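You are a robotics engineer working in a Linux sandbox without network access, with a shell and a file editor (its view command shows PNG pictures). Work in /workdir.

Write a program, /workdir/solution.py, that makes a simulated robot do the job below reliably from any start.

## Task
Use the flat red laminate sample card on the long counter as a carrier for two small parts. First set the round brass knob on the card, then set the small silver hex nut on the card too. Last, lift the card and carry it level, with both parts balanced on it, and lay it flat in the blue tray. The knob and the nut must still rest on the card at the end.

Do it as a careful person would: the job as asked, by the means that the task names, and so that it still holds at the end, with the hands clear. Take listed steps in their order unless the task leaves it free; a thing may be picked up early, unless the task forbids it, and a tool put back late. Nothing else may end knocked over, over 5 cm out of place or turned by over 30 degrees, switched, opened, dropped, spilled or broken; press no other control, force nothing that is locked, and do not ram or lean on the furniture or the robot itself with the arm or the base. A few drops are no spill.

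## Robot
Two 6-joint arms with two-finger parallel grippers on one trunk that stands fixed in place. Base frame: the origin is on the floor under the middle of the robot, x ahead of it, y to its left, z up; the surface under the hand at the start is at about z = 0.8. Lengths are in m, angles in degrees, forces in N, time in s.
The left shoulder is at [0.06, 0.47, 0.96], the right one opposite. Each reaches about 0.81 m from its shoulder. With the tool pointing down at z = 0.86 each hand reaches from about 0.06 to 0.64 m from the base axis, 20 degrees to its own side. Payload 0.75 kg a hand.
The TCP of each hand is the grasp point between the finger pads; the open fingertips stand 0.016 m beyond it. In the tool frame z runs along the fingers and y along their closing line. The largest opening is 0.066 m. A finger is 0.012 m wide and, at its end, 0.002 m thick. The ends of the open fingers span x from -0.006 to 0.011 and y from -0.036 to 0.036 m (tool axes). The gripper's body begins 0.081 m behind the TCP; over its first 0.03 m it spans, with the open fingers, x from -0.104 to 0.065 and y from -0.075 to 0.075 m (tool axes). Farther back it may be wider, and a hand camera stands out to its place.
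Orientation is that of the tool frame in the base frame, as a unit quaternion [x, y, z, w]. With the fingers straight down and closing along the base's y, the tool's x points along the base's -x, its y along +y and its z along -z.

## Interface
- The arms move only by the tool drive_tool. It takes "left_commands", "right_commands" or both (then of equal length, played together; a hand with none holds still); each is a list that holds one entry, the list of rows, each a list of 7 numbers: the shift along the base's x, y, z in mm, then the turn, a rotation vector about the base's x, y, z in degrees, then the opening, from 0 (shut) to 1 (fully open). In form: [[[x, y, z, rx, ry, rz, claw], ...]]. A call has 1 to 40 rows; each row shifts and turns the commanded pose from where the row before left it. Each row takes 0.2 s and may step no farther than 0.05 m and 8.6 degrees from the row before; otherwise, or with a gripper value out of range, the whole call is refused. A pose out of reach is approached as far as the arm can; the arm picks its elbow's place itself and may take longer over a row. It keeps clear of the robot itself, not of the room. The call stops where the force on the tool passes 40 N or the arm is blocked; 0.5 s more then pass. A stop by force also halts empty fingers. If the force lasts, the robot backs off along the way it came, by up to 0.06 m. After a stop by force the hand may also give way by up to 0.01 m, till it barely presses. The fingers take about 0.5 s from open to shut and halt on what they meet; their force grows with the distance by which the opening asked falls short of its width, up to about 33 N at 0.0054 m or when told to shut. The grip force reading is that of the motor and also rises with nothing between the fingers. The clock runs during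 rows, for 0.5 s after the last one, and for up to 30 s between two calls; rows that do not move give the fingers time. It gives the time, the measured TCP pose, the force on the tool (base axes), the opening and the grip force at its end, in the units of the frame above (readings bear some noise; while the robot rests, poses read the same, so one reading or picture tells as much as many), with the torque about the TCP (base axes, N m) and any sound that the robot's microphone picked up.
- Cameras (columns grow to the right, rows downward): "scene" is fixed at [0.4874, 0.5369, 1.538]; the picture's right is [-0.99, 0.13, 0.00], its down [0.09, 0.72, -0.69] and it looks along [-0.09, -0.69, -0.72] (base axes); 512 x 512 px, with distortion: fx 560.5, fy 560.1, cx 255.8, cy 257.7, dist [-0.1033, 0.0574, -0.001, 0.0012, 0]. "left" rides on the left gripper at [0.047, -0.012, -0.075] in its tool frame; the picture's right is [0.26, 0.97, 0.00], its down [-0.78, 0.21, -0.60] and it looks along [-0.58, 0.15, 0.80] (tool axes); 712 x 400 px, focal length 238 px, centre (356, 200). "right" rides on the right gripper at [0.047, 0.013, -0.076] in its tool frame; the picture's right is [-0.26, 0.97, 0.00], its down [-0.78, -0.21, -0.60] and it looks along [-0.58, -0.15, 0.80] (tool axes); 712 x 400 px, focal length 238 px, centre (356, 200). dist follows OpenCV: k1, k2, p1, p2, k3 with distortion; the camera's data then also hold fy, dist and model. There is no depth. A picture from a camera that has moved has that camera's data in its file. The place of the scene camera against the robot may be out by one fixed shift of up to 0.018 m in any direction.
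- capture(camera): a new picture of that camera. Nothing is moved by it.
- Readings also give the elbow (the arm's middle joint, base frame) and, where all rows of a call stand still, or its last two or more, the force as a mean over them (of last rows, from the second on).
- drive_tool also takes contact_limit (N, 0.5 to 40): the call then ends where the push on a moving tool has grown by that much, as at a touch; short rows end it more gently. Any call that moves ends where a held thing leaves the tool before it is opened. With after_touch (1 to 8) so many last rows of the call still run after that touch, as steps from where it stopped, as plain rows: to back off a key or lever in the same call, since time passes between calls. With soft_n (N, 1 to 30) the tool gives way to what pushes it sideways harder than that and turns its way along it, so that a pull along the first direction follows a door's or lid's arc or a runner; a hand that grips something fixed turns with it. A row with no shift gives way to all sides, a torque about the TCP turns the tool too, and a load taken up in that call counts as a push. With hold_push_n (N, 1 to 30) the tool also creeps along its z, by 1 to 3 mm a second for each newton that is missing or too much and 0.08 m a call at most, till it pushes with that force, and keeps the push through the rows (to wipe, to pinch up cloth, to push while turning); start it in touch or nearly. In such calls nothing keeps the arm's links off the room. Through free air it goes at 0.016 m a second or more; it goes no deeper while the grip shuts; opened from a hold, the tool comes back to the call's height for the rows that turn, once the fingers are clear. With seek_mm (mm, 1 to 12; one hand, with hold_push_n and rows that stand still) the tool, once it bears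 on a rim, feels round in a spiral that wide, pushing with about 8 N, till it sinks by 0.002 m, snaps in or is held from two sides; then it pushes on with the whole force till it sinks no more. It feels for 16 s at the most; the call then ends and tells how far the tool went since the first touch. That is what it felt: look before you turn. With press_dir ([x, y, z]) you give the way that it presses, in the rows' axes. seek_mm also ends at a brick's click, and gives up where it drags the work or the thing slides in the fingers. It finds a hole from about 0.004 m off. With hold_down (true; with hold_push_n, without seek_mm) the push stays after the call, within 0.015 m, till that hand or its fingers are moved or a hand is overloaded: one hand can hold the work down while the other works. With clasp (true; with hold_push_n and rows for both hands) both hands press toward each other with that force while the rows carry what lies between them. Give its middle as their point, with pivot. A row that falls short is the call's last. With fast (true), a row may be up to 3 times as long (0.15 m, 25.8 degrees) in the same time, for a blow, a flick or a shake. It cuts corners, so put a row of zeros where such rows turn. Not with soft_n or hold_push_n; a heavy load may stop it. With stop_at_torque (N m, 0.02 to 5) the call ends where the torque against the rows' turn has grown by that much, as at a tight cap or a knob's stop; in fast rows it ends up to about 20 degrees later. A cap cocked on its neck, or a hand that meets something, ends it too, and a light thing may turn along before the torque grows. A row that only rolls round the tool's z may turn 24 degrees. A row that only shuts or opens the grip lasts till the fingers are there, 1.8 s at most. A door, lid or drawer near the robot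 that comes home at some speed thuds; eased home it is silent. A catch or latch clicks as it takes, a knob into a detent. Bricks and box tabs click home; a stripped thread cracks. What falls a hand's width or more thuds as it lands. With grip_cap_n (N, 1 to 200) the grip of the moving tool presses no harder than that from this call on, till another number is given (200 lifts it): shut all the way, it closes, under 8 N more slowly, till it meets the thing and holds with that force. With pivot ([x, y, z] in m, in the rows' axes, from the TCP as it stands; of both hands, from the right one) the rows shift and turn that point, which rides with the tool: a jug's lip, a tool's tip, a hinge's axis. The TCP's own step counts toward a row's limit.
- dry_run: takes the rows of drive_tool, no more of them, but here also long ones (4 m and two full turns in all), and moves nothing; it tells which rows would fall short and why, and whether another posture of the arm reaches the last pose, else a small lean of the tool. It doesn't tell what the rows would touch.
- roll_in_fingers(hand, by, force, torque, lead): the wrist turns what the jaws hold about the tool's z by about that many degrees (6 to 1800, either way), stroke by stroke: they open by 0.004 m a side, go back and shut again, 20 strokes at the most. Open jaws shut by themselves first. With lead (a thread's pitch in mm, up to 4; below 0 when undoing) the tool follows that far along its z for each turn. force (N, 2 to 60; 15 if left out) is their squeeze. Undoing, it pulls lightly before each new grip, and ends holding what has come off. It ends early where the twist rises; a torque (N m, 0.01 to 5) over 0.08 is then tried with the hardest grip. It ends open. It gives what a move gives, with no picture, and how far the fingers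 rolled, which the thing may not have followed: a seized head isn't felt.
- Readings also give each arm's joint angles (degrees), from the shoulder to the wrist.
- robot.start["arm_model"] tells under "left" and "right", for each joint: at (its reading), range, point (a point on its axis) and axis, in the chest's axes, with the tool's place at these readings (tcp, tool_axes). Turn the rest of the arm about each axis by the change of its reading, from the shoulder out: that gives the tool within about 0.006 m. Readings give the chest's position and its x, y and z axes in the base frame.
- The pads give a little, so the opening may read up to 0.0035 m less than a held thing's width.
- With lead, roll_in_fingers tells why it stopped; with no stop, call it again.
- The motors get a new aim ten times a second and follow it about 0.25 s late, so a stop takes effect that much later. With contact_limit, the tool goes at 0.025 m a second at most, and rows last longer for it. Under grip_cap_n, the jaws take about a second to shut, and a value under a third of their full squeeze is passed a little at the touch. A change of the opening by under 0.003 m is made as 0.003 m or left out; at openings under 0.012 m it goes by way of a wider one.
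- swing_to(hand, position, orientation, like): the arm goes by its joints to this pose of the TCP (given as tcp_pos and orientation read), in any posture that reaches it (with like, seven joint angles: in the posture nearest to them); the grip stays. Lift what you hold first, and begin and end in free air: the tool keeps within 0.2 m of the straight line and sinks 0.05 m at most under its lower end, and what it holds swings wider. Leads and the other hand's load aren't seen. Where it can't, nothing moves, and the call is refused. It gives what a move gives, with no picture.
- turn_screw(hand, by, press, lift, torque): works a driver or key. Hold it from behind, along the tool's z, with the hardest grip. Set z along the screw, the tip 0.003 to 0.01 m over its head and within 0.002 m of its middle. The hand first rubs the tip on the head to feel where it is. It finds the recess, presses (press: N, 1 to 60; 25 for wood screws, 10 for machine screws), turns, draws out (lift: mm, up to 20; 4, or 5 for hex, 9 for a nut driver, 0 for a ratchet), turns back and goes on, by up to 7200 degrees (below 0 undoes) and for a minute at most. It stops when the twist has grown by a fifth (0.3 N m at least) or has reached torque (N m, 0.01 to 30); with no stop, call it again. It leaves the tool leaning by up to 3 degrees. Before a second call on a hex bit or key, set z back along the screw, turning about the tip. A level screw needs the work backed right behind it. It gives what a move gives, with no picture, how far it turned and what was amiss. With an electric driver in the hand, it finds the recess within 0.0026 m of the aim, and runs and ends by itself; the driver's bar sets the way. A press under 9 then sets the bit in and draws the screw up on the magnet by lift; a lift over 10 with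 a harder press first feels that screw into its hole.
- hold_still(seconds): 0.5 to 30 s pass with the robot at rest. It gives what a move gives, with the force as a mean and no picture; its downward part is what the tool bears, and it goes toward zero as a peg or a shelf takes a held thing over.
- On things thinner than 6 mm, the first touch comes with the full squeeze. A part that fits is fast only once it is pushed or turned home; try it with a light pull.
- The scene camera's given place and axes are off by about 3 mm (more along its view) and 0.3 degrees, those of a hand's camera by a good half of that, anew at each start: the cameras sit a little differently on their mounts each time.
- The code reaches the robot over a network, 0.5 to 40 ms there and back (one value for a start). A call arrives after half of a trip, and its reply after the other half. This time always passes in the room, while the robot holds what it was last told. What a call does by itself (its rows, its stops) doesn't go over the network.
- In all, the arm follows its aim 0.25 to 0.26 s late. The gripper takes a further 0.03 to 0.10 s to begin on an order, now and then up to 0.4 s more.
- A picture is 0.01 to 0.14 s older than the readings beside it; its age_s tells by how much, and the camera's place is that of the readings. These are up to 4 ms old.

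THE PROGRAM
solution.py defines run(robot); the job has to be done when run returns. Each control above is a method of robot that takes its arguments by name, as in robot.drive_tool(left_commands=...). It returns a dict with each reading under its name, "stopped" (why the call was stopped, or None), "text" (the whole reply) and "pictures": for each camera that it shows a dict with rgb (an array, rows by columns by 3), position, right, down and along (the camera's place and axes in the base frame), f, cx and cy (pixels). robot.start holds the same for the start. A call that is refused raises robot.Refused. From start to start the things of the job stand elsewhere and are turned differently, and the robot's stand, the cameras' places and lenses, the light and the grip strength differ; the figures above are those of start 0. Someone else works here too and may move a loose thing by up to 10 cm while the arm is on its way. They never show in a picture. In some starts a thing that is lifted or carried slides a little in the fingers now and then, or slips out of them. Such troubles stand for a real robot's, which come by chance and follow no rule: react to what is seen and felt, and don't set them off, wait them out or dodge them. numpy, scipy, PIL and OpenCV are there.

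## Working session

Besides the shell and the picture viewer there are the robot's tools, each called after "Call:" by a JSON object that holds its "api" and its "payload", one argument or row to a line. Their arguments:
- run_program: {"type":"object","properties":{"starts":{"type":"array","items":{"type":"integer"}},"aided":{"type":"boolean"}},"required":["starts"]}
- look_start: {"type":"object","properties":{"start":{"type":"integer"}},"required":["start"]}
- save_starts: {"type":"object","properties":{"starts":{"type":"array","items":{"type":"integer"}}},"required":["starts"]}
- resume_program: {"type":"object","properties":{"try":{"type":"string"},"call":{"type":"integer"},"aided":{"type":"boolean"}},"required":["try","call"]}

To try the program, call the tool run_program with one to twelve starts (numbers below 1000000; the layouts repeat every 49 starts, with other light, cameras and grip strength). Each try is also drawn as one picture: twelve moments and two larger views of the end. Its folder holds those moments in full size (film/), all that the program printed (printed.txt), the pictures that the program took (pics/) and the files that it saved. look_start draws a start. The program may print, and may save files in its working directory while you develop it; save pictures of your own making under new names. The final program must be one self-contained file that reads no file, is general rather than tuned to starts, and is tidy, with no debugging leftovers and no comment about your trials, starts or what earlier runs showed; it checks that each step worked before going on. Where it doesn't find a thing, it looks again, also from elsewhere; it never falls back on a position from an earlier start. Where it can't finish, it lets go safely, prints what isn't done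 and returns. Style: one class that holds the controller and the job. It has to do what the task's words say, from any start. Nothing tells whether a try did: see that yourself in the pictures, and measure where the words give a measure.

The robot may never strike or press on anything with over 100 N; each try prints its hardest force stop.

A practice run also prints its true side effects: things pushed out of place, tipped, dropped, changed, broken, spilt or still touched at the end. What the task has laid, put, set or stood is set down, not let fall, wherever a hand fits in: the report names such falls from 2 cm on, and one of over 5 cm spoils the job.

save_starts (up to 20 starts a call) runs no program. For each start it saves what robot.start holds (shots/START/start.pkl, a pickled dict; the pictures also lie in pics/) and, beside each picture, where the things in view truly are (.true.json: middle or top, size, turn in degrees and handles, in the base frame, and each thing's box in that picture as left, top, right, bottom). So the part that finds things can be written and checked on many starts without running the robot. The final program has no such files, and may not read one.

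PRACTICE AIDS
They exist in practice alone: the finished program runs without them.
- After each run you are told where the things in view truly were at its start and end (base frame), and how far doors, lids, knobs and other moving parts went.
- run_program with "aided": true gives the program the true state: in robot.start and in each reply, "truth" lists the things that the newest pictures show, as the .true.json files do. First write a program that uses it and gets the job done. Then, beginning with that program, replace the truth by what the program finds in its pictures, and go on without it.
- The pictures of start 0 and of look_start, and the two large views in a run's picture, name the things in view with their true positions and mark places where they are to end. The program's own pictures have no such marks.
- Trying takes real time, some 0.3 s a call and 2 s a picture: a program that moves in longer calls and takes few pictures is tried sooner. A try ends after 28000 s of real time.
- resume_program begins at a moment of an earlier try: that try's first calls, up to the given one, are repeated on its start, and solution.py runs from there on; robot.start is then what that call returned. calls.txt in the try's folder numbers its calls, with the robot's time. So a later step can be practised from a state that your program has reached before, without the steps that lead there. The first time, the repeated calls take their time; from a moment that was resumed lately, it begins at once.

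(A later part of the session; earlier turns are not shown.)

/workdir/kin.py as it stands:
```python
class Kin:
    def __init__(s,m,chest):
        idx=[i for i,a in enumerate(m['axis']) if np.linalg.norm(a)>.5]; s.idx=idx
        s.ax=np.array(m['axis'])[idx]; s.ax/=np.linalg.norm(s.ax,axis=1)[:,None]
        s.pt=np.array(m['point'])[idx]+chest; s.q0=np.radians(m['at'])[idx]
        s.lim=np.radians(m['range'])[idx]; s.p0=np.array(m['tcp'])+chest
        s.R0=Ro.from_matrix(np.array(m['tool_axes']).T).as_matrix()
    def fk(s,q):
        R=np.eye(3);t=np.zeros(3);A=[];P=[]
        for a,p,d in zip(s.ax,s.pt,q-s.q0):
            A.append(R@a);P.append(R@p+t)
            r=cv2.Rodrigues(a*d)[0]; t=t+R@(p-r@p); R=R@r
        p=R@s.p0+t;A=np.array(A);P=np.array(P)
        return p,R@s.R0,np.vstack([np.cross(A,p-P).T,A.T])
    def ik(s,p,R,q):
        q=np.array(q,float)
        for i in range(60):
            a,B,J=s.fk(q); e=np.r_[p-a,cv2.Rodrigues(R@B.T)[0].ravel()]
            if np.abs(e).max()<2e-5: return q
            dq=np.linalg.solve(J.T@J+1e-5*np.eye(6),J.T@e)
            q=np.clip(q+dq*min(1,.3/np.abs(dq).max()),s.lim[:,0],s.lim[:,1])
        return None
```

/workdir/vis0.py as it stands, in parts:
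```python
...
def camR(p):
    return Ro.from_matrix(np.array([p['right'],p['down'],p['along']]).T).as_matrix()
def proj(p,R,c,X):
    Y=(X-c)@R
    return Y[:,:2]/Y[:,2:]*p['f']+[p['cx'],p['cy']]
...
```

```bash
cd /workdir; cat vis0.py vis1.py; cat e3.py; cat an6.py
```

```text
import numpy as np, cv2, pickle, glob
from scipy.optimize import least_squares
from scipy.ndimage import map_coordinates
from scipy.spatial.transform import Rotation as Ro
np.set_printoptions(precision=1,suppress=True,linewidth=200)
def camR(p):
    return Ro.from_matrix(np.array([p['right'],p['down'],p['along']]).T).as_matrix()
def proj(p,R,c,X):
    Y=(X-c)@R
    return Y[:,:2]/Y[:,2:]*p['f']+[p['cx'],p['cy']]
BOX=np.array([[a,b,d] for a in(-1,1) for b in(-1,1) for d in (-1,1)])*[.0425,.0275,.003]
def redness(rgb):
    f=rgb.astype(np.float32); return (f[...,0]-f[...,1])/(f.sum(2)+15)
def fit_card(p,c0,yaw,tcp):
    """returns rotation err about tcp and translation so that true cam = corr(read cam)"""
    R=camR(p);c=p['position']; s=redness(p['rgb'])
    X=c0+Ro.from_euler('z',yaw,degrees=True).apply(BOX)
    def P(x):
        E=cv2.Rodrigues(x[:3])[0]
        return proj(p,E@R,tcp+E@(c-tcp)+x[3:6],X)
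    m=(cv2.GaussianBlur(s,(0,0),1)>.27).astype(np.uint8)
    n,lab,st,cen=cv2.connectedComponentsWithStats(m)
    u=P(np.zeros(6)).mean(0)
    k=min([k for k in range(1,n) if st[k,4]>500],key=lambda k:np.linalg.norm(cen[k]-u))
    hull=cv2.convexHull(cv2.findNonZero((lab==k).astype(np.uint8)))
    hm=np.zeros_like(m);cv2.fillPoly(hm,[hull],1)
    pts=cv2.findContours(hm,0,1)[0][0][:,0].astype(float); pts=pts[pts[:,1]>1]
    def sd(U,pts):
        H=U[cv2.convexHull(U.astype(np.float32),returnPoints=False).ravel()]
        d=np.roll(H,-1,0)-H; nrm=np.c_[d[:,1],-d[:,0]]/np.linalg.norm(d,axis=1)[:,None]
        D=np.einsum('pk,ek->pe',pts,nrm)-(H*nrm).sum(1)
        j=D.argmax(1); return D[np.arange(len(pts)),j],nrm[j]
    pr=np.array([1/.1]*3+[1/.02]*3)
    x=least_squares(lambda x:np.r_[sd(P(x),pts)[0],x*pr],np.zeros(6),x_scale=.01).x
    t=np.arange(-4,4.01,.25)
    for it in range(2):
        d,nr=sd(P(x),pts); base=pts-d[:,None]*nr
        S=base[:,None]+t[None,:,None]*nr[:,None]
        v=map_coordinates(s,[S[...,1],S[...,0]],order=1,mode='nearest')
        ins=v[:,4:10].mean(1);out=v[:,-6:].mean(1)
        fr=np.clip((v[:,8:25]-out[:,None])/(ins-out+1e-6)[:,None],-.2,1.2)
        off=-2+(fr.sum(1)-.5)*.25
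        good=(ins-out>.6*np.percentile(ins-out,75))&(S[...,1].min(1)>0)
        e=(base+off[:,None]*nr)[good]
        r=least_squares(lambda x:np.r_[sd(P(x),e)[0],x*pr*.3],x,x_scale=.01,loss='soft_l1',f_scale=.3); x=r.x
    return x,np.median(np.abs(r.fun)),P(x)
if __name__=='__main__':
  for d in sorted(glob.glob('runs/005_*')):
    print(d)
    for tag,r in pickle.load(open(d+'/log.pkl','rb')):
        if tag.endswith(' card'):
            h=tag.split()[1]; p=r['pictures'][h]; T=r['_truth']['laminate sample']; st=r['_state']
            x,res,U=fit_card(p,np.array(T['centre']),T['yaw'],np.array(st[h+'_tcp_pos']))
            Rt=Ro.from_quat(st[h+'_orientation'])
            print(h[0],np.array(st[h+'_joint angles'])[[0,1,3,4,5,6]].round(),'E',np.degrees(x[:3]),'Etool',Rt.inv().apply(np.degrees(x[:3])),'t',x[3:]*1000,'%.2f'%res)
from vis0 import *
def chroma(rgb,sig=0):
    f=rgb.astype(np.float32)
    if sig: f=cv2.GaussianBlur(f,(0,0),sig)
    L=np.log(f+4)
    return np.dstack([L[...,0]-L[...,1],L[...,1]-L[...,2],L[...,1]])
def table_col(p):
    C=chroma(p['rgb'],1.5)[::4,::4].reshape(-1,3)
    w=C[(C[:,0]+C[:,1]>.17)&(C[:,2]>4)]
    return np.median(w,0)
def sd(U,pts):
    H=U[cv2.convexHull(U.astype(np.float32),returnPoints=False).ravel()]
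    d=np.roll(H,-1,0)-H; nrm=np.c_[d[:,1],-d[:,0]]/np.linalg.norm(d,axis=1)[:,None]
    D=pts@nrm.T-(H*nrm).sum(1)
    j=D.argmax(1); return D[np.arange(len(pts)),j],nrm[j]
def fit_card(p,c0,yaw,tcp,mode=0):
    R=camR(p);c=p['position']; tc=table_col(p)
    C=chroma(p['rgb'],.8)-tc
    f=(p['rgb'].astype(np.float32)+4)/np.exp([tc[0],0,-tc[1]])
    s=f[...,0]-f[...,1]-.7*(f[...,1]-f[...,2])
    if mode==0: s=s/f.sum(2)
    X=c0+Ro.from_euler('z',yaw,degrees=True).apply(BOX)
    def P(x):
        E=cv2.Rodrigues(x[:3])[0]
        return proj(p,E@R,tcp+E@(c-tcp)+x[3:6],X)
    m=((C[...,0]>.28)&(C[...,1]<.25)).astype(np.uint8)
    n,lab,st,cen=cv2.connectedComponentsWithStats(m)
    u=P(np.zeros(6)).mean(0)
    k=min([k for k in range(1,n) if st[k,4]>500],key=lambda k:np.linalg.norm(cen[k]-u))
    hull=cv2.convexHull(cv2.findNonZero((lab==k).astype(np.uint8)))
    hm=np.zeros_like(m);cv2.fillPoly(hm,[hull],1)
    pts=cv2.findContours(hm,0,1)[0][0][:,0].astype(float); full=pts[:,1].min()>1; pts=pts[pts[:,1]>1]
    pr=np.array([1/.1]*3+[1/.02]*3)
    x=least_squares(lambda x:np.r_[sd(P(x),pts)[0],x*pr*3],np.zeros(6),x_scale=.01).x
    t=np.arange(-4,4.01,.25)
    for it in range(3):
        U=P(x); H=U[cv2.convexHull(U.astype(np.float32),returnPoints=False).ravel()]
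        base=np.vstack([np.linspace(a,b,int(np.linalg.norm(a-b)))[3:-3] for a,b in zip(H,np.roll(H,-1,0))])
        d,nr=sd(U,base)
        S=base[:,None]+t[None,:,None]*nr[:,None]
        v=map_coordinates(s,[S[...,1],S[...,0]],order=1,mode='nearest')
        ins=v[:,3:9].mean(1);out=v[:,-8:].mean(1)
        fr=np.clip((v[:,8:25]-out[:,None])/(ins-out+1e-6)[:,None],-.3,1.3)
        off=-2+(fr.sum(1)-.5)*.25
        good=(v[:,:9].min(1)-out>(.7 if mode==0 else .35)*np.percentile(ins-out,75))&(S[...,1].min(1)>0)
        e=(base+off[:,None]*nr)[good]
        r=least_squares(lambda x:np.r_[sd(P(x),e)[0],x*pr*.3],x,x_scale=.01,loss='soft_l1',f_scale=.3); x=r.x
    return x,np.median(np.abs(r.fun)),P(x),full
if __name__=='__main__':
  out=[]
  for d in sorted(glob.glob('runs/005_*')):
    print(d)
    for tag,r in pickle.load(open(d+'/log.pkl','rb')):
        if tag.endswith(' card'):
            h=tag.split()[1]; p=r['pictures'][h]; T=r['_truth']['laminate sample']; st=r['_state']
            x,res,U,full=fit_card(p,np.array(T['centre']),T['yaw'],np.array(st[h+'_tcp_pos']))
            x1=fit_card(p,np.array(T['centre']),T['yaw'],np.array(st[h+'_tcp_pos']),1)[0]
            Rt=Ro.from_quat(st[h+'_orientation'])
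            print(h[0],np.array(st[h+'_joint angles'])[[0,1,3,4,5,6]].round(),'E',np.degrees(x[:3]),np.degrees(x1[:3]),'Etool',Rt.inv().apply(np.degrees(x[:3])),'t',x[3:]*1000,x1[3:]*1000,'%.2f'%res,full,(table_col(p)*100))
def run(robot):
    e=Ex2(robot)
    e.park('left');e.park('right'); e.cap('scene','parked')
    nut=e.c('hex nut'); hn=min(SH,key=lambda h:np.linalg.norm(SH[h]-nut))
    for h in SH:
        name='hex nut' if h==hn else 'cabinet knob'
        if h!=hn and np.linalg.norm((SH[h]-e.c(name))[:2])>.7: name='laminate sample'
        c=e.c(name); yaw=e.rad(h,c)
        for tilt in range(0,45,5):
            R=tool_R(yaw,tilt)
            if e.ok(h,c+[0,0,.02],R) and e.ok(h,c-R.apply([0,0,.09]),R): break
        e.to(h,c-R.apply([0,0,.09])+[0,0,.02],R); e.cap(h,name)
        c=e.c(name)
        e.to(h,c+[0,0,.05],R)
        for cl in (1,.75,.5,.3):
            e.rel(h,[0,0,0],claw=cl,pad=4); e.cap(h,name+' claw')
        e.rel(h,[0,0,0],claw=.6,pad=2)
        e.to(h,c+[0,0,.025],R); e.cap(h,name+' low')
        e.to(h,c-R.apply([0,0,.09])+[0,0,.03],R)
        e.park(h)
    e.save()
from vis1 import *
np.set_printoptions(precision=2,suppress=True,linewidth=200)
p0={'f':237.9,'cx':355.5,'cy':199.5}
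def segs(m,w=.0659):
    x0,y0,x1,z1,x3,x4,t,y4=m; S=[]
    for s in(-1,1):
        h=w/2
        P=np.array([[x0,s*(h+y0),-.012],[x1,s*(h+t),z1],[x1,s*h,z1],[x3,s*h,z1],[x4,s*(h+y4),-.04]])
        S+=[(P[0],P[1],s,14),(P[2],P[3],s,10),(P[3],P[4],s,20)]
    pts=np.vstack([np.linspace(a,b,n+4)[2:-2] for a,b,s,n in S]); d=np.vstack([np.tile((b-a)*s,(n,1)) for a,b,s,n in S])
    return pts,d
m=np.array([.015,.013,.0093,.016,0,-.009,.002,.003])
D=[]
for s in range(49):
    st=pickle.load(open(f'shots/{s}/start.pkl','rb'))
    for c in['left','right']:
        p=st['pictures'][c]; Rt=Ro.from_quat(st[c+'_orientation'])
        D.append(dict(c=c,o=Rt.inv().apply(p['position']-st[c+'_tcp_pos']),R=(Rt.inv()*Ro.from_matrix(camR(p))).as_matrix(),L=np.log(cv2.GaussianBlur(p['rgb'].astype(np.float32),(0,0),.7)+10),t=np.zeros(3),rgb=p['rgb']))
def line(d,m,t):
    P,T=segs(m); u=proj(p0,d['R'],d['o']+t,P); v=proj(p0,d['R'],d['o']+t,P+T*.01)-u
    n=np.c_[v[:,1],-v[:,0]]; return u,n/np.linalg.norm(n,axis=1)[:,None]
for it,rad in enumerate([12,10,8,6,3,3,3,3]):
    ts=np.arange(-rad,rad+.01,.25)
    for d in D:
        u,n=line(d,m,d['t']); S=u[:,None]+ts[None,:,None]*n[:,None]
        v=map_coordinates(d['L'][...,0],[S[...,1],S[...,0]],order=1,mode='nearest')
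        g=np.abs(v[:,4:]-v[:,:-4]); k=g.argmax(1); d['e']=u+ts[2:-2][k][:,None]*n; d['w']=g.max(1)>.1
    def rs(d,m,t):
        u,n=line(d,m,t); r=((d['e']-u)*n).sum(1)*d['w']; return np.r_[r/np.sqrt(1+(r/(rad/4))**2)**.8,t/.001*.5]
    for k in range(1):
        def jac(f,x): 
            r=f(x); return r,np.array([(f(x+e*1e-5)-r)/1e-5 for e in np.eye(len(x))]).T
        for gn in range(6):
            H=np.eye(8)*1e3;b=np.zeros(8);keep=[]
            for d in D:
                r,J=jac(lambda x:rs(d,x[:8],x[8:]),np.r_[m,d['t']]); A,B=J[:,:8],J[:,8:]
                Bi=np.linalg.pinv(B); H+=A.T@(A-B@Bi@A); b+=A.T@(r-B@Bi@r); keep.append((Bi,A,r))
            dm=-np.linalg.solve(H,b)*.7; m=m+dm
            for d,(Bi,A,r) in zip(D,keep): d['t']=d['t']-Bi@(r*.7+A@dm)
    print(m*1000,np.median([np.median(np.abs(rs(d,m,d['t']))) for d in D]))
for c in['left','right']:
    T=np.array([d['t'] for d in D if d['c']==c])*1000;O=np.array([d['o'] for d in D if d['c']==c])*1000
    print(c,'shift mean',T.mean(0),'sd',T.std(0),'abs sd',(T+O).std(0),'max',np.abs(T).max(0))
ims=[]
for d in D[:6]:
    im=cv2.resize(d['rgb'][100:330,150:560,::-1],None,fx=2,fy=2)
    for u in line(d,m,d['t'])[0]: cv2.circle(im,tuple(((u-[150,100]+.5)*2).astype(int)),1,(0,255,0),-1)
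    ims.append(im)
cv2.imwrite('m.png',np.vstack([np.hstack(ims[i:i+2]) for i in (0,2,4)]))
```

```bash
cd /workdir; cat mont.py lst.py an3.py an5.py; ls runs/006_start2 runs/006_start2/pics; cat shots/0/pics/000_scene.true.json | head -c 2500; python3 - <<'E'
import pickle
st=pickle.load(open('shots/0/start.pkl','rb'))
print(st.keys()); print(st['arm_model']); print({k:(v if k!='rgb' else None) for k,v in st['pictures']['left'].items()})
print(st['text'])
E
```

```text
import sys,cv2,numpy as np,os
# usage: mont.py out cols scale files...
out,cols,sc=sys.argv[1],int(sys.argv[2]),float(sys.argv[3]); fs=sys.argv[4:]
ims=[cv2.resize(cv2.imread(f),None,fx=sc,fy=sc,interpolation=cv2.INTER_AREA if sc<1 else cv2.INTER_CUBIC) for f in fs]
H=max(i.shape[0] for i in ims);W=max(i.shape[1] for i in ims)
rows=(len(ims)+cols-1)//cols
M=np.zeros((rows*H,cols*W,3),np.uint8)
for k,(i,f) in enumerate(zip(ims,fs)):
    cv2.putText(i,os.path.basename(f)[:-4],(5,18),0,.55,(0,255,255),1)
    M[k//cols*H:k//cols*H+i.shape[0],k%cols*W:k%cols*W+i.shape[1]]=i
cv2.imwrite(out,M)
import json,pickle,glob
for s in range(49):
    T={}
    for c in ['scene','left','right']:
        for t in json.load(open(f'shots/{s}/pics/000_{c}.true.json'))['things']:
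            T.setdefault(t['name'],t)
    st=pickle.load(open(f'shots/{s}/start.pkl','rb'))
    o=f"{s:2d} "
    for n in ['laminate sample','cabinet knob','hex nut','parts tray']:
        t=T.pop(n,None)
        o+= f"| {n[:3]} {t['centre']} {t['yaw']:.0f} {[round(x*1000) for x in t['size']]}" if t else f'| {n} ?'
    print(o)
    print('     ',[(n,t['centre'][:2]) for n,t in T.items()], st['pictures']['scene']['position'])
from vis1 import *
exec(open('kin.py').read())
import os
if not os.path.exists('obs.pkl'):
  obs={}
  for d in sorted(glob.glob('runs/005_*')):
    s0=pickle.load(open('shots/'+d.split('start')[1]+'/start.pkl','rb'))
    for tag,r in pickle.load(open(d+'/log.pkl','rb')):
        if tag.endswith(' card'):
            h=tag.split()[1]; p=r['pictures'][h]; T=r['_truth']['laminate sample']; st=r['_state']
            tcp=np.array(st[h+'_tcp_pos'])
            x,res,U,full=fit_card(p,np.array(T['centre']),T['yaw'],tcp)
            K=Kin(s0['arm_model'][h],np.array(s0['chest position']))
            q=K.ik(tcp,Ro.from_quat(st[h+'_orientation']).as_matrix(),np.radians(st[h+'_joint angles'])[K.idx])
            obs.setdefault((d,h),[]).append((s0['arm_model'][h],q,x,p['position'],camR(p),tcp,U,T))
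  pickle.dump(obs,open('obs.pkl','wb'))
obs=pickle.load(open('obs.pkl','rb'))
p0={'f':237.9,'cx':356,'cy':200}
for key,O in obs.items():
    K=Kin(O[0][0],np.array([0,0,.96]))
    def res(z,show=False):
        out=[]
        for m,q,x,c,Rc,tcp,U,T in O:
            p,R,J=K.fk(q); p2,R2,_=K.fk(q+z[:6])
            E=R2@R.T; cc=p2+E@(c-p)+R2@z[6:9]; RR=E@Rc@cv2.Rodrigues(z[9:12])[0]
            X=T['centre']+z[12:15]+Ro.from_euler('z',T['yaw']+np.degrees(z[15]),degrees=True).apply(BOX)
            out.append((proj(p0,RR,cc,X)-U).ravel())
            if show: print('   ',(np.degrees(cv2.Rodrigues(E)[0].ravel()-x[:3])),(p2-p)*1000,np.abs(out[-1]).max().round(1))
        return np.r_[np.concatenate(out)/1.,z/np.r_[[.05]*6,[.002]*3,[.003]*3,[.0004]*3,.006]]
    r=least_squares(res,np.zeros(16),x_scale=.01)
    print(key,'dq',np.degrees(r.x[:6]),'mount',r.x[6:9]*1000,np.degrees(r.x[9:12]),'rms %.2f'%np.sqrt(np.mean(r.fun[:-16]**2)))
    res(r.x,True)
from vis1 import *
exec(open('kin.py').read())
np.set_printoptions(precision=2,suppress=True,linewidth=200)
for d in sorted(glob.glob('runs/005_*')):
  s0=pickle.load(open('shots/'+d.split('start')[1]+'/start.pkl','rb'))
  log=pickle.load(open(d+'/log.pkl','rb'))
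  for h in('left','right'):
    k=Kin(s0['arm_model'][h],np.array(s0['chest position'])); prev=k.q0; D=[]
    off=Ro.from_quat(s0[h+'_orientation']).inv()*Ro.from_quat([0,1,0,0])
    for tag,r in log:
        if '_cmd' not in r or r['_cmd'][0]!=h: continue
        _,p,qt=r['_cmd']
        q=k.ik(np.array(r[h+'_tcp_pos']),Ro.from_quat(r[h+'_orientation']).as_matrix(),np.radians(r[h+'_joint angles'])[k.idx])
        c=k.ik(p,(Ro.from_quat(qt)*off).as_matrix(),q)
        if c is not None and p[2]>.83: D.append((q,c-q,q-prev,k.fk(q)))
        prev=q
    Q=np.array([x[0] for x in D]);E=np.degrees([x[1] for x in D]);M=np.degrees([x[2] for x in D])
    Ji=np.array([np.degrees(np.linalg.inv(x[3][2])[:,:3]) for x in D])/1000
    lev=np.array([np.abs(x[3][2][2]) for x in D])
    A=[];y=[];who=[]
    for n in range(len(D)):
        for j in range(6):
            if abs(M[n,j])<3: continue
            a=np.zeros(3+18); a[:3]=-Ji[n,j]; a[3+j]=np.sign(M[n,j]); 
            if j in(1,2,4): a[9+j]=np.sign(M[n,j])*(lev[n,j]-[0,.5,.3,0,.05][j]); a[15+j]=lev[n,j]
            A.append(a);y.append(E[n,j]);who.append(j)
    A=np.array(A);y=np.array(y);who=np.array(who)
    x=np.linalg.solve(A.T@A+1e-3*np.eye(21),A.T@y); r=y-A@x
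    print(d[5:],h,'p0',x[:3],'band',x[3:9],'slope',x[[10,11,13]],'sag',x[[16,17,19]],'rms',np.array([r[who==j].std() for j in range(6)]))
runs/006_start2:
calls.txt
film
film.png
log.pkl
pics
printed.txt
solution.py

runs/006_start2/pics:
000_left.json
000_left.png
000_right.json
000_right.png
000_scene.json
000_scene.png
004_scene.json
004_scene.png
006_left.json
006_left.png
010_left.json
010_left.png
012_left.json
012_left.png
014_left.json
014_left.png
017_left.json
017_left.png
020_left.json
020_left.png
027_right.json
027_right.png
030_right.json
030_right.png
032_right.json
032_right.png
035_right.json
035_right.png
037_right.json
037_right.png
040_right.json
040_right.png
{"time_s": 0.0, "things": [{"name": "cabinet knob", "centre": [0.406, 0.182, 0.813], "size": [0.032, 0.032, 0.026], "yaw": -100.0, "tilt": 0, "foot_top_z": [0.8, 0.826], "box": [267, 420, 290, 444]}, {"name": "laminate sample", "centre": [0.421, -0.024, 0.803], "size": [0.085, 0.055, 0.006], "yaw": 12.0, "tilt": 0, "foot_top_z": [0.8, 0.806], "box": [218, 298, 279, 338]}, {"name": "hex nut", "centre": [0.626, 0.072, 0.803], "size": [0.018, 0.016, 0.007], "yaw": -150.0, "tilt": 0, "foot_top_z": [0.8, 0.807], "box": [113, 376, 126, 389]}, {"name": "parts tray", "centre": [0.625, -0.299, 0.82], "size": [0.26, 0.16, 0.04], "yaw": 95.0, "tilt": 0, "foot_top_z": [0.8, 0.84], "box": [80, 157, 175, 270]}, {"name": "disc sander switch", "centre": [0.426, 0.38, 0.871], "moves": "slides", "axis": [0.53, -0.85, 0.0], "now": -0.0, "shut_open": [0.0, 0.012]}, {"name": "disc sander", "centre": [0.423, 0.386, 0.856], "size": [0.291, 0.122, 0.112], "yaw": -58.0, "tilt": 4, "foot_top_z": [0.796, 0.916], "box": [190, 452, 303, 518]}, {"name": "masonry bit", "centre": [0.72, 0.049, 0.805], "size": [0.13, 0.01, 0.01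], "yaw": -82.0, "tilt": 15, "foot_top_z": [0.799, 0.811], "box": [52, 340, 62, 413]}]}dict_keys(['stopped', 'text', 'clock', 'left_tcp_pos', 'left_orientation', 'left_ft_force', 'left_wrist_torque', 'left_width', 'left_finger_force', 'left_joint angles', 'left_elbow', 'right_tcp_pos', 'right_orientation', 'right_ft_force', 'right_wrist_torque', 'right_width', 'right_finger_force', 'right_joint angles', 'right_elbow', 'chest position', 'chest axes', 'pictures', 'arm_model'])
{'left': {'at': [44.98, 24.62, 0.0, 71.51, 0.03, 84.71, 44.86], 'range': [[-175.0, 175.0], [-104.0, 70.0], [0.0, 0.0], [2.0, 178.0], [-175.0, 175.0], [-105.0, 126.0], [-175.0, 175.0]], 'point': [[0.06, 0.47, -0.048], [0.06, 0.47, 0.0], [0.06, 0.47, 0.0], [0.1867, 0.3434, 0.2479], [0.3274, 0.2028, 0.2265], [0.3977, 0.1325, 0.2159], [0.3966, 0.1336, 0.1111]], 'axis': [[0.0, 0.0, -1.0], [0.7068, 0.7074, 0.0], [0.0, 0.0, 0.0], [0.7068, 0.7074, 0.0], [-0.7033, 0.7028, 0.1068], [0.7068, 0.7074, -0.0006], [0.0108, -0.01, 0.9999]], 'slides': [False, False, False, False, False, False, False], 'tcp': [0.3956, 0.1345, 0.0161], 'tool_axes': [[-1.0, 0.0012, 0.01], [0.0013, 1.0, 0.0099], [-0.01, 0.01, -0.9999]]}, 'right': {'at': [51.54, 14.99, 0.0, 73.52, 0.19, 92.32, 51.41], 'range': [[-175.0, 175.0], [-104.0, 70.0], [0.0, 0.0], [2.0, 178.0], [-175.0, 175.0], [-105.0, 126.0], [-175.0, 175.0]], 'point': [[0.06, -0.47, -0.0481], [0.06, -0.47, 0.0], [0.06, -0.47, 0.0], [0.144, -0.3642, 0.2744], [0.2684, -0.2076, 0.2796], [0.3306, -0.1293, 0.2821], [0.3293, -0.1303, 0.1774]], 'axis': [[0.0, 0.0, 1.0], [-0.7831, 0.6219, 0.0], [0.0, 0.0, 0.0], [-0.7831, 0.6219, 0.0], [0.6217, 0.7828, 0.0259], [-0.7831, 0.6219, 0.0033], [-0.0117, -0.0095, -0.9999]], 'slides': [False, False, False, False, False, False, False], 'tcp': [0.3283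, -0.1312, 0.0824], 'tool_axes': [[-0.9999, -0.0016, 0.0109], [-0.0017, 1.0, -0.0094], [-0.0109, -0.0095, -0.9999]]}}
{'position': array([0.3496, 0.121 , 1.0523]), 'right': array([-0.2536,  0.9672,  0.0122]), 'down': array([0.7811, 0.1973, 0.5923]), 'along': array([ 0.5705,  0.1597, -0.8056]), 'f': 237.9, 'cx': 356.0, 'cy': 200.0, 'age_s': 0.036, 'rgb': None}
clock: 0.0
left_tcp_pos: [0.3955, 0.1344, 0.9761]
left_orientation: [0.001, 1.0, 0.005, -0.005]
left_ft_force: [-0.6, -1.3, 0.0]
left_wrist_torque: [-0.07, -0.04, 0.01]
left_width: 0.0659
left_finger_force: 0.0
left_joint angles: [45.0, 24.6, 0.0, 71.5, 0.0, 84.7, 44.9]
left_elbow: [0.187, 0.3431, 1.208]
right_tcp_pos: [0.3283, -0.1313, 1.0424]
right_orientation: [-0.001, 1.0, -0.004, -0.005]
right_ft_force: [-0.1, -0.1, 0.0]
right_wrist_torque: [0.01, 0.01, 0.04]
right_width: 0.0659
right_finger_force: 0.0
right_joint angles: [51.5, 15.0, 0.0, 73.5, 0.2, 92.3, 51.4]
right_elbow: [0.1442, -0.3638, 1.2339]
chest position: [0.0001, -0.0, 0.9601]
chest axes: [[1.0, -0.0002, 0.0], [0.0002, 1.0, 0.0], [0.0, 0.0, 1.0]]
```

View /workdir/start0/pics/000_scene.png

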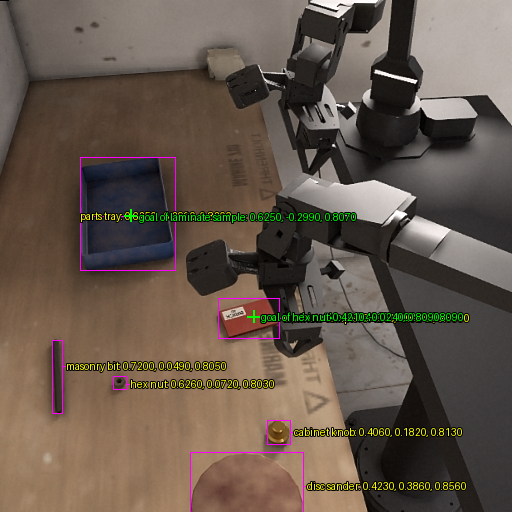

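```bash
cd /workdir; python3 mont.py m.jpg 2 1 runs/006_start2/pics/006_left.png runs/006_start2/pics/010_left.png runs/006_start2/pics/017_left.png runs/006_start2/pics/020_left.png runs/006_start2/pics/027_right.png runs/006_start2/pics/030_right.png runs/006_start2/pics/037_right.png runs/006_start2/pics/040_right.png; python3 lst.py | grep -v '^ ' | sed 's/\[85, 55, 6\]//; s/\[32, 32, 26\]//; s/\[18, 16, 7\]//; s/\[260, 160, 40\]//'
```

```text
10 | lam [0.334, -0.079, 0.803] 28 | cab [0.347, 0.023, 0.813] 54 | hex [0.546, 0.003, 0.803] -76 | par [0.514, -0.244, 0.82] 74 
11 | lam [0.434, -0.106, 0.803] 70 | cab [0.421, 0.01, 0.813] -18 | hex [0.611, -0.037, 0.803] -114 | par [0.482, -0.327, 0.82] 104 
12 | lam [0.37, 0.033, 0.803] -156 | cab [0.57, 0.058, 0.813] 101 | hex [0.635, -0.058, 0.803] 21 | par [0.464, -0.229, 0.82] -12 
13 | lam [0.397, -0.03, 0.803] 74 | cab [0.47, 0.129, 0.813] 126 | hex [0.571, -0.074, 0.803] -71 | par [0.591, -0.295, 0.82] 63 
14 | lam [0.361, -0.018, 0.803] -169 | cab [0.393, 0.081, 0.813] 63 | hex [0.586, 0.017, 0.803] -98 | par [0.537, -0.266, 0.82] -127 
15 | lam [0.508, 0.011, 0.803] -7 | cab [0.339, 0.133, 0.813] -140 | hex [0.472, 0.099, 0.803] -153 | par [0.545, -0.259, 0.82] 133 
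16 | lam [0.313, -0.071, 0.803] -92 | cab [0.442, 0.037, 0.813] 160 | hex [0.518, -0.058, 0.803] 168 | par [0.427, -0.284, 0.82] 150 
17 | lam [0.441, -0.079, 0.803] -101 | cab [0.501, 0.091, 0.813] 71 | hex [0.631, 0.052, 0.803] 78 | par [0.428, -0.361, 0.82] -101 
18 | lam [0.489, 0.068, 0.803] 180 | cab [0.337, 0.091, 0.813] -20 | hex [0.515, -0.033, 0.803] -62 | par [0.583, -0.243, 0.82] 99 
19 | lam [0.306, -0.147, 0.803] 154 | cab [0.438, 0.123, 0.813] 36 | hex [0.505, -0.075, 0.803] -37 | par [0.397, -0.376, 0.82] -125 
20 | lam [0.352, 0.033, 0.803] 67 | cab [0.446, 0.076, 0.813] -30 | hex [0.526, -0.11, 0.803] 74 | par [0.494, -0.314, 0.82] -130 
21 | lam [0.381, 0.032, 0.803] -53 | cab [0.454, 0.153, 0.813] -180 | hex [0.573, -0.053, 0.803] -172 | par [0.473, -0.193, 0.82] 169 
22 | lam [0.362, -0.025, 0.803] 86 | cab [0.357, 0.134, 0.813] 66 | hex [0.568, 0.015, 0.803] 35 | par [0.426, -0.322, 0.82] 113 
23 | lam [0.466, 0.117, 0.803] -109 | cab [0.478, 0.254, 0.813] -7 | hex [0.661, 0.119, 0.803] 125 | par [0.431, -0.161, 0.82] -146 
24 | lam [0.497, -0.111, 0.803] -78 | cab [0.428, 0.078, 0.813] 87 | hex [0.447, -0.031, 0.803] 30 | par [0.511, -0.365, 0.82] 177 
25 | lam [0.486, 0.079, 0.803] -99 | cab [0.484, 0.323, 0.813] -139 | hex [0.619, 0.128, 0.803] -4 | par [0.431, -0.164, 0.82] -137 
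26 | lam [0.375, -0.009, 0.803] 3 | cab [0.444, 0.091, 0.813] 154 | hex [0.63, -0.067, 0.803] -71 | par [0.388, -0.199, 0.82] 3 
27 | lam [0.348, -0.006, 0.803] 161 | cab [0.508, 0.089, 0.813] 21 | hex [0.566, -0.004, 0.803] -4 | par [0.492, -0.233, 0.82] 72 
28 | lam [0.352, -0.062, 0.803] -97 | cab [0.315, 0.064, 0.813] 7 | hex [0.465, 0.024, 0.803] 47 | par [0.518, -0.403, 0.82] -173 
29 | lam [0.554, 0.107, 0.803] -142 | cab [0.436, 0.177, 0.813] 88 | hex [0.647, 0.084, 0.803] -49 | par [0.414, -0.167, 0.82] -166 
30 | lam [0.397, -0.073, 0.803] 179 | cab [0.358, 0.087, 0.813] 56 | hex [0.476, 0.028, 0.803] 105 | par [0.563, -0.247, 0.82] 6 
31 | lam [0.41, -0.133, 0.803] -53 | cab [0.369, 0.031, 0.813] 142 | hex [0.533, -0.041, 0.803] -43 | par [0.457, -0.35, 0.82] 82 
32 | lam [0.454, -0.02, 0.803] 113 | cab [0.33, -0.04, 0.813] 55 | hex [0.498, -0.126, 0.803] -62 | par [0.519, -0.299, 0.82] -137 
33 | lam [0.571, -0.078, 0.803] -124 | cab [0.46, 0.148, 0.813] -59 | hex [0.487, -0.018, 0.803] 153 | par [0.455, -0.293, 0.82] -49 
34 | lam [0.35, -0.068, 0.803] 158 | cab [0.4, 0.031, 0.813] -116 | hex [0.511, -0.089, 0.803] 93 | par [0.407, -0.36, 0.82] 100 
35 | lam [0.545, -0.076, 0.803] 55 | cab [0.362, 0.036, 0.813] -47 | hex [0.597, 0.018, 0.803] 74 | par [0.527, -0.298, 0.82] -9 
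36 | lam [0.365, 0.006, 0.803] 74 | cab [0.397, 0.124, 0.813] 24 | hex [0.491, -0.015, 0.803] -32 | par [0.579, -0.33, 0.82] -69 
37 | lam [0.545, -0.019, 0.803] 97 | cab [0.375, 0.104, 0.813] 82 | hex [0.586, 0.077, 0.803] -64 | par [0.417, -0.229, 0.82] 164 
38 | lam [0.508, 0.023, 0.803] 75 | cab [0.579, 0.121, 0.813] 131 | hex [0.609, -0.07, 0.803] 10 | par [0.537, -0.285, 0.82] 29 
39 | lam [0.323, -0.084, 0.803] -155 | cab [0.341, 0.109, 0.813] 32 | hex [0.442, -0.046, 0.803] 82 | par [0.418, -0.295, 0.82] 13 
40 | lam [0.522, -0.063, 0.803] 7 | cab [0.45, 0.16, 0.813] 173 | hex [0.604, 0.033, 0.803] 63 | par [0.486, -0.317, 0.82] -68 
41 | lam [0.564, 0.001, 0.803] -70 | cab [0.47, 0.143, 0.813] -140 | hex [0.577, 0.124, 0.803] 96 | par [0.501, -0.249, 0.82] -168 
42 | lam [0.472, -0.156, 0.803] 91 | cab [0.39, 0.076, 0.813] 102 | hex [0.541, -0.114, 0.803] 6 | par [0.427, -0.365, 0.82] 131 
43 | lam [0.506, 0.164, 0.803] 75 | cab [0.406, 0.136, 0.813] 34 | hex [0.614, 0.025, 0.803] 107 | par [0.359, -0.166, 0.82] 81 
44 | lam [0.44, 0.005, 0.803] 71 | cab [0.357, 0.039, 0.813] 81 | hex [0.529, 0.009, 0.803] 34 | par [0.42, -0.242, 0.82] -156 
45 | lam [0.316, -0.074, 0.803] 76 | cab [0.472, 0.099, 0.813] 5 | hex nut ?| par [0.379, -0.377, 0.82] 70 
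46 | lam [0.377, -0.074, 0.803] 126 | cab [0.405, 0.149, 0.813] -174 | hex [0.51, 0.024, 0.803] 94 | par [0.505, -0.338, 0.82] -5 
47 | lam [0.337, -0.027, 0.803] -146 | cab [0.413, 0.134, 0.813] -59 | hex [0.621, 0.032, 0.803] 117 | par [0.437, -0.296, 0.82] 35 
48 | lam [0.55, -0.091, 0.803] -21 | cab [0.434, 0.177, 0.813] 161 | hex [0.454, -0.043, 0.803] -83 | par [0.492, -0.355, 0.82] 156 
```

View /workdir/m.jpg

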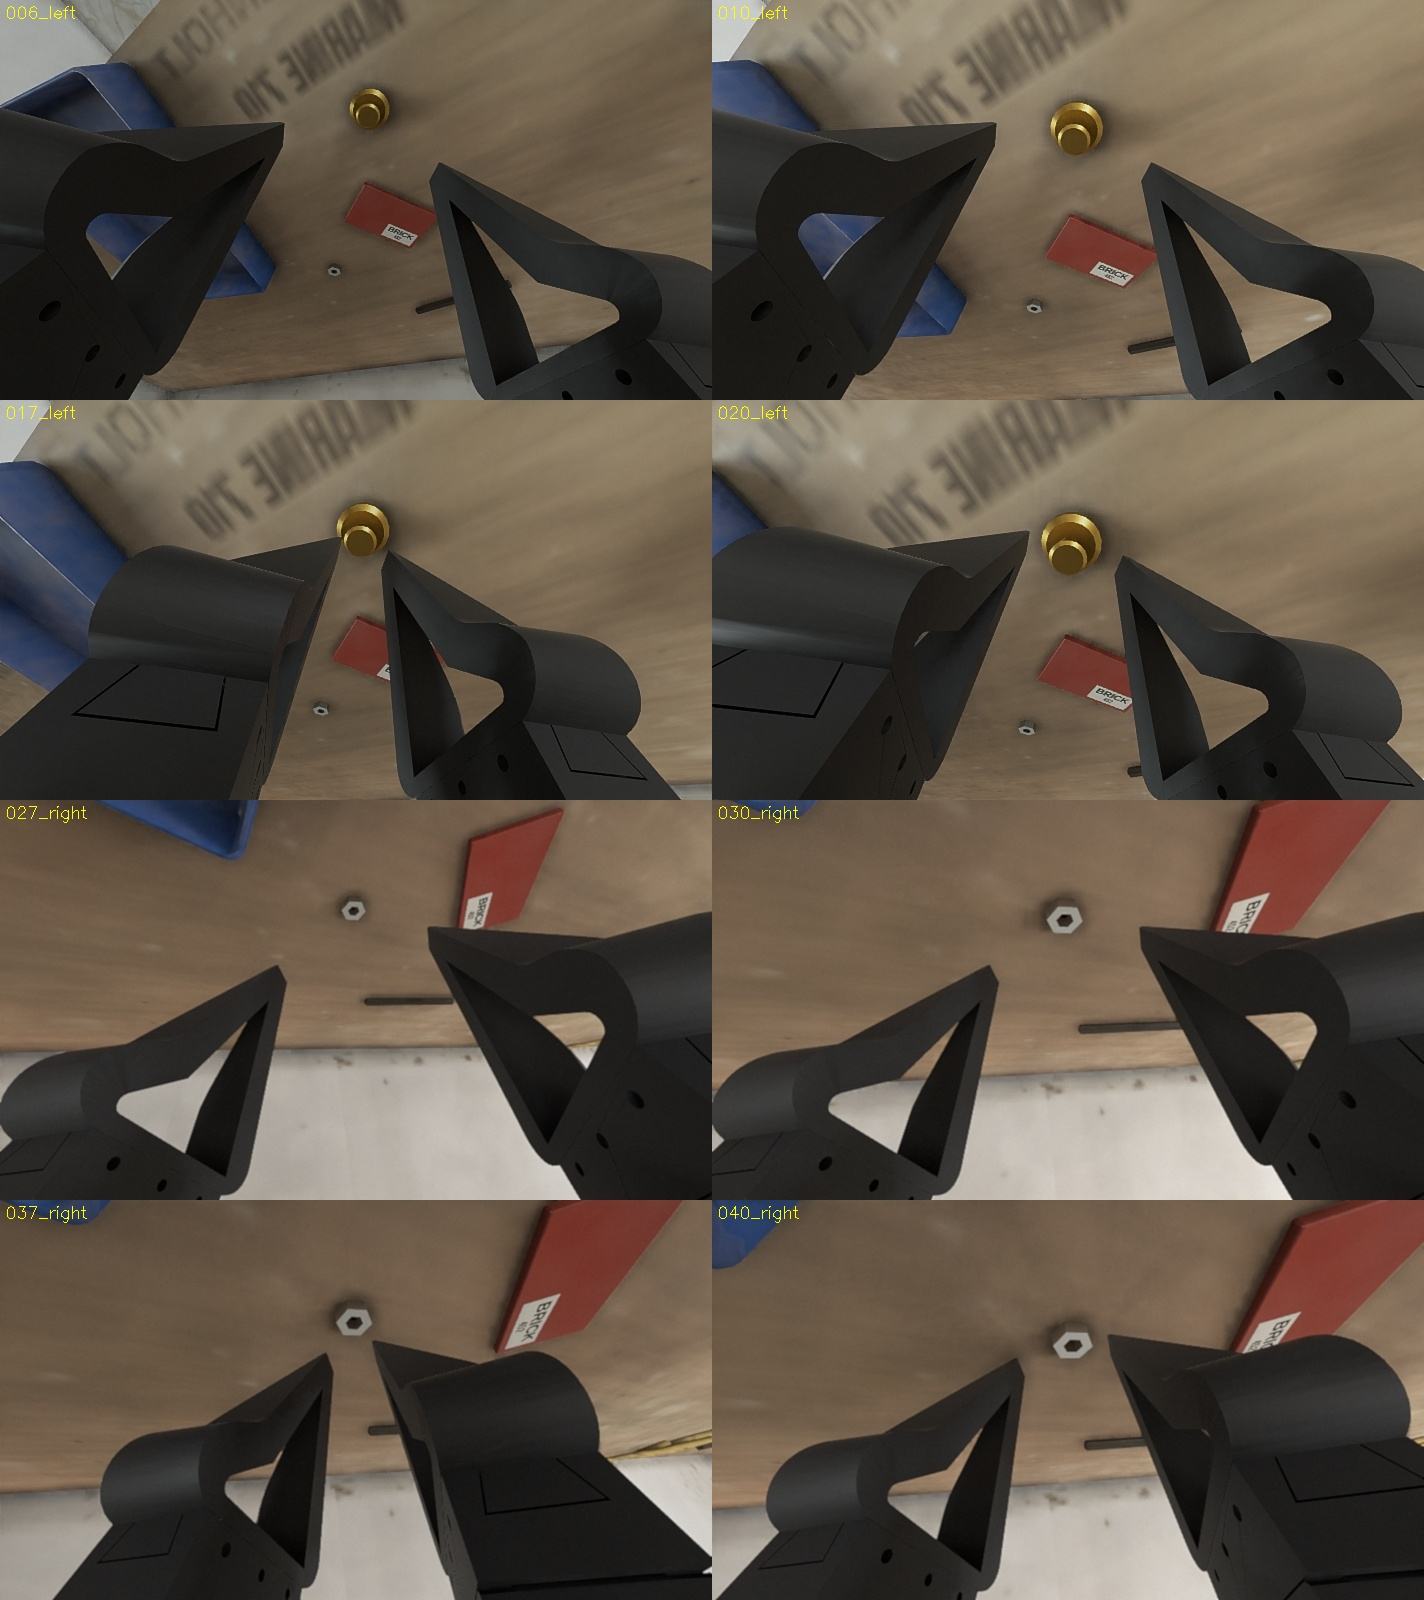

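```bash
cd /workdir; python3 an5.py; cat > an7.py <<'E'
from vis1 import *
np.set_printoptions(precision=2,suppress=True,linewidth=200)
def segs(m,w):
    x0,y0,x1,z1,x3,x4,t,y4=m; S=[]
    for s in(-1,1):
        h=w/2
        P=np.array([[x0,s*(h+y0),-.012],[x1,s*(h+t),z1],[x1,s*h,z1],[x3,s*h,z1],[x4,s*(h+y4),-.03]])
        S+=[(P[0],P[1],s,14),(P[2],P[3],s,10),(P[3],P[4],s,20)]
    pts=np.vstack([np.linspace(a,b,n+4)[2:-2] for a,b,s,n in S]); d=np.vstack([np.tile((b-a)*s,(n,1)) for a,b,s,n in S])
    return pts,d
m=np.array([.0155,.0145,.0095,.016,-.0005,-.0157,.002,.0045])
G=[]
def mk(p,st,c):
    Rt=Ro.from_quat(st[c+'_orientation'])
    return dict(p=p,w=st[c+'_width'],o=Rt.inv().apply(p['position']-st[c+'_tcp_pos']),R=(Rt.inv()*Ro.from_matrix(camR(p))).as_matrix(),L=np.log(cv2.GaussianBlur(p['rgb'].astype(np.float32),(0,0),.7)+10),rgb=p['rgb'])
for d in sorted(glob.glob('runs/006_*')):
    log=pickle.load(open(d+'/log.pkl','rb'))
    for c in ['left','right']:
        D=[mk(r['pictures'][c],r['_state'],c) for tag,r in log if tag.startswith('cap '+c) and tag.endswith('claw')]
        G.append(dict(D=D,t=np.zeros(3),c=c,n=d))
print([d['w'] for d in G[0]['D']],[d['p']['f'] for g in G for d in g['D'][:1]])
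def line(d,m,t):
    P,T=segs(m,d['w']); u=proj(d['p'],d['R'],d['o']+t,P); v=proj(d['p'],d['R'],d['o']+t,P+T*.01)-u
    n=np.c_[v[:,1],-v[:,0]]; return u,n/np.linalg.norm(n,axis=1)[:,None]
def jac(f,x): 
    r=f(x); return r,np.array([(f(x+e*1e-5)-r)/1e-5 for e in np.eye(len(x))]).T
for it,rad in enumerate([10,8,6,3,3,3,3]):
    ts=np.arange(-rad,rad+.01,.25)
    for g in G:
      for d in g['D']:
        u,n=line(d,m,g['t']); S=u[:,None]+ts[None,:,None]*n[:,None]
        v=map_coordinates(d['L'][...,0],[S[...,1],S[...,0]],order=1,mode='nearest')
        gr=np.abs(v[:,4:]-v[:,:-4]); k=gr.argmax(1); d['e']=u+ts[2:-2][k][:,None]*n; d['ok']=gr.max(1)>.15
    def rs(g,m,t):
        out=[]
        for d in g['D']:
            u,n=line(d,m,t); r=((d['e']-u)*n).sum(1)*d['ok']; out.append(r/np.sqrt(1+(r/(rad/4))**2)**.8)
        return np.r_[np.concatenate(out),t/.001*.3]
    for gn in range(5):
        H=np.eye(8)*1e3;b=np.zeros(8);keep=[]
        for g in G:
            r,J=jac(lambda x:rs(g,x[:8],x[8:]),np.r_[m,g['t']]); A,B=J[:,:8],J[:,8:]
            Bi=np.linalg.pinv(B); H+=A.T@(A-B@Bi@A); b+=A.T@(r-B@Bi@r); keep.append((Bi,A,r))
        dm=-np.linalg.solve(H,b)*.7; m=m+dm
        for g,(Bi,A,r) in zip(G,keep): g['t']=g['t']-Bi@(r*.7+A@dm)
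    print(m*1000,np.median([np.median(np.abs(rs(g,m,g['t']))) for g in G]))
for c in['left','right']:
    T=np.array([g['t'] for g in G if g['c']==c])*1000;O=np.array([g['D'][0]['o'] for g in G if g['c']==c])*1000
    print(c,'shift mean',T.mean(0),'sd',T.std(0),'abs',(T+O).mean(0),(T+O).std(0),'given sd',O.std(0))
ims=[]
for g in G[:4]:
  for d in g['D'][::3]:
    im=cv2.resize(d['rgb'][100:300,200:510,::-1],None,fx=2.5,fy=2.5)
    for u in line(d,m,g['t'])[0]: cv2.circle(im,tuple(((u-[200,100]+.5)*2.5).astype(int)),1,(0,255,0),-1)
    ims.append(im)
cv2.imwrite('m.png',np.vstack([np.hstack(ims[i:i+2]) for i in (0,2)]))
E
python3 an7.py
```

```text
005_start1 left p0 [1.1  1.96 5.76] band [0.23 1.01 0.31 0.19 0.14 0.17] slope [1.8  0.54 1.52] sag [-2.44 -0.1  -4.95] rms [0.09 0.22 0.38 0.25 0.27 0.32]
005_start1 right p0 [-0.82  0.39  3.23] band [0.06 1.12 0.96 0.07 0.13 0.03] slope [ 2.77 -6.99 -0.43] sag [-2.29 -1.7  -0.51] rms [0.07 0.22 0.63 0.22 0.34 0.16]
005_start10 left p0 [2.75 3.66 8.27] band [0.17 1.21 0.39 0.01 0.16 0.15] slope [ 1.43 -0.82  0.14] sag [-2.74  0.39 -2.73] rms [0.08 0.12 0.21 0.19 0.24 0.32]
005_start10 right p0 [-1.41 -3.29  6.38] band [ 0.07  1.19  0.39 -0.1   0.21  0.15] slope [1.46 5.34 2.91] sag [-2.81 -0.42  9.15] rms [0.11 0.25 0.33 0.18 0.2  0.12]
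005_start22 left p0 [1.05 3.85 6.71] band [0.15 1.23 0.71 0.06 0.25 0.04] slope [ 1.66 -1.72 -2.59] sag [-2.8  -0.01 -2.05] rms [0.16 0.19 0.3  0.15 0.24 0.32]
005_start22 right p0 [ 1.61 -0.74  3.23] band [ 0.01  1.11  0.7  -0.31  0.17 -0.01] slope [ 0.66 -4.37 -0.42] sag [-1.4  -2.42  5.6 ] rms [0.14 0.49 0.52 0.32 0.21 0.48]
005_start4 left p0 [1.49 3.15 7.77] band [ 0.11  1.32  0.61 -0.12  0.24 -0.08] slope [ 0.89 -0.04 -0.  ] sag [-2.56 -0.28 -0.39] rms [0.11 0.12 0.21 0.12 0.22 0.35]
005_start4 right p0 [-0.63 -2.61  5.82] band [ 0.13  1.17  0.62 -0.16  0.31  0.33] slope [ 1.16 -5.12  1.15] sag [-2.56 -0.8   2.04] rms [0.1  0.2  0.53 0.33 0.29 0.24]
[0.0659, 0.0499, 0.033, 0.02] [237.9, 237.9, 237.9, 237.9, 237.9, 237.9, 237.9, 237.9, 237.9, 237.9, 237.9, 237.9, 237.9, 237.9, 237.9, 237.9, 237.9, 237.9, 237.9, 237.9, 237.9, 237.9, 237.9, 237.9]
[ 19.53  14.84  13.48  17.3    4.09 -13.68   2.6    4.99] 0.31656215687886147
[ 21.87  15.18  15.87  17.71   6.4  -11.26   2.49   4.93] 0.2836458829647754
[25.02 15.45 18.95 18.24  9.45 -8.27  2.44  4.92] 0.26288061009388597
[30.77 15.96 24.52 19.28 14.98 -2.95  2.41  4.97] 0.2522395648325082
[32.89 16.03 26.55 19.62 17.02 -1.04  2.44  5.  ] 0.2505690147173336
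[33.46 16.14 27.14 19.71 17.6  -0.48  2.42  5.01] 0.24709888091355586
[33.61 16.21 27.31 19.74 17.76 -0.34  2.38  5.02] 0.24386210347994253
left shift mean [18.7   0.15  3.99] sd [1.57 0.72 2.08] abs [ 65.82 -12.31 -71.91] [1.3  0.81 2.01] given sd [0.43 0.48 0.26]
right shift mean [18.92  0.42  2.77] sd [1.71 0.99 1.46] abs [ 66.23  13.   -72.15] [1.58 0.77 1.53] given sd [0.4  0.38 0.21]
```

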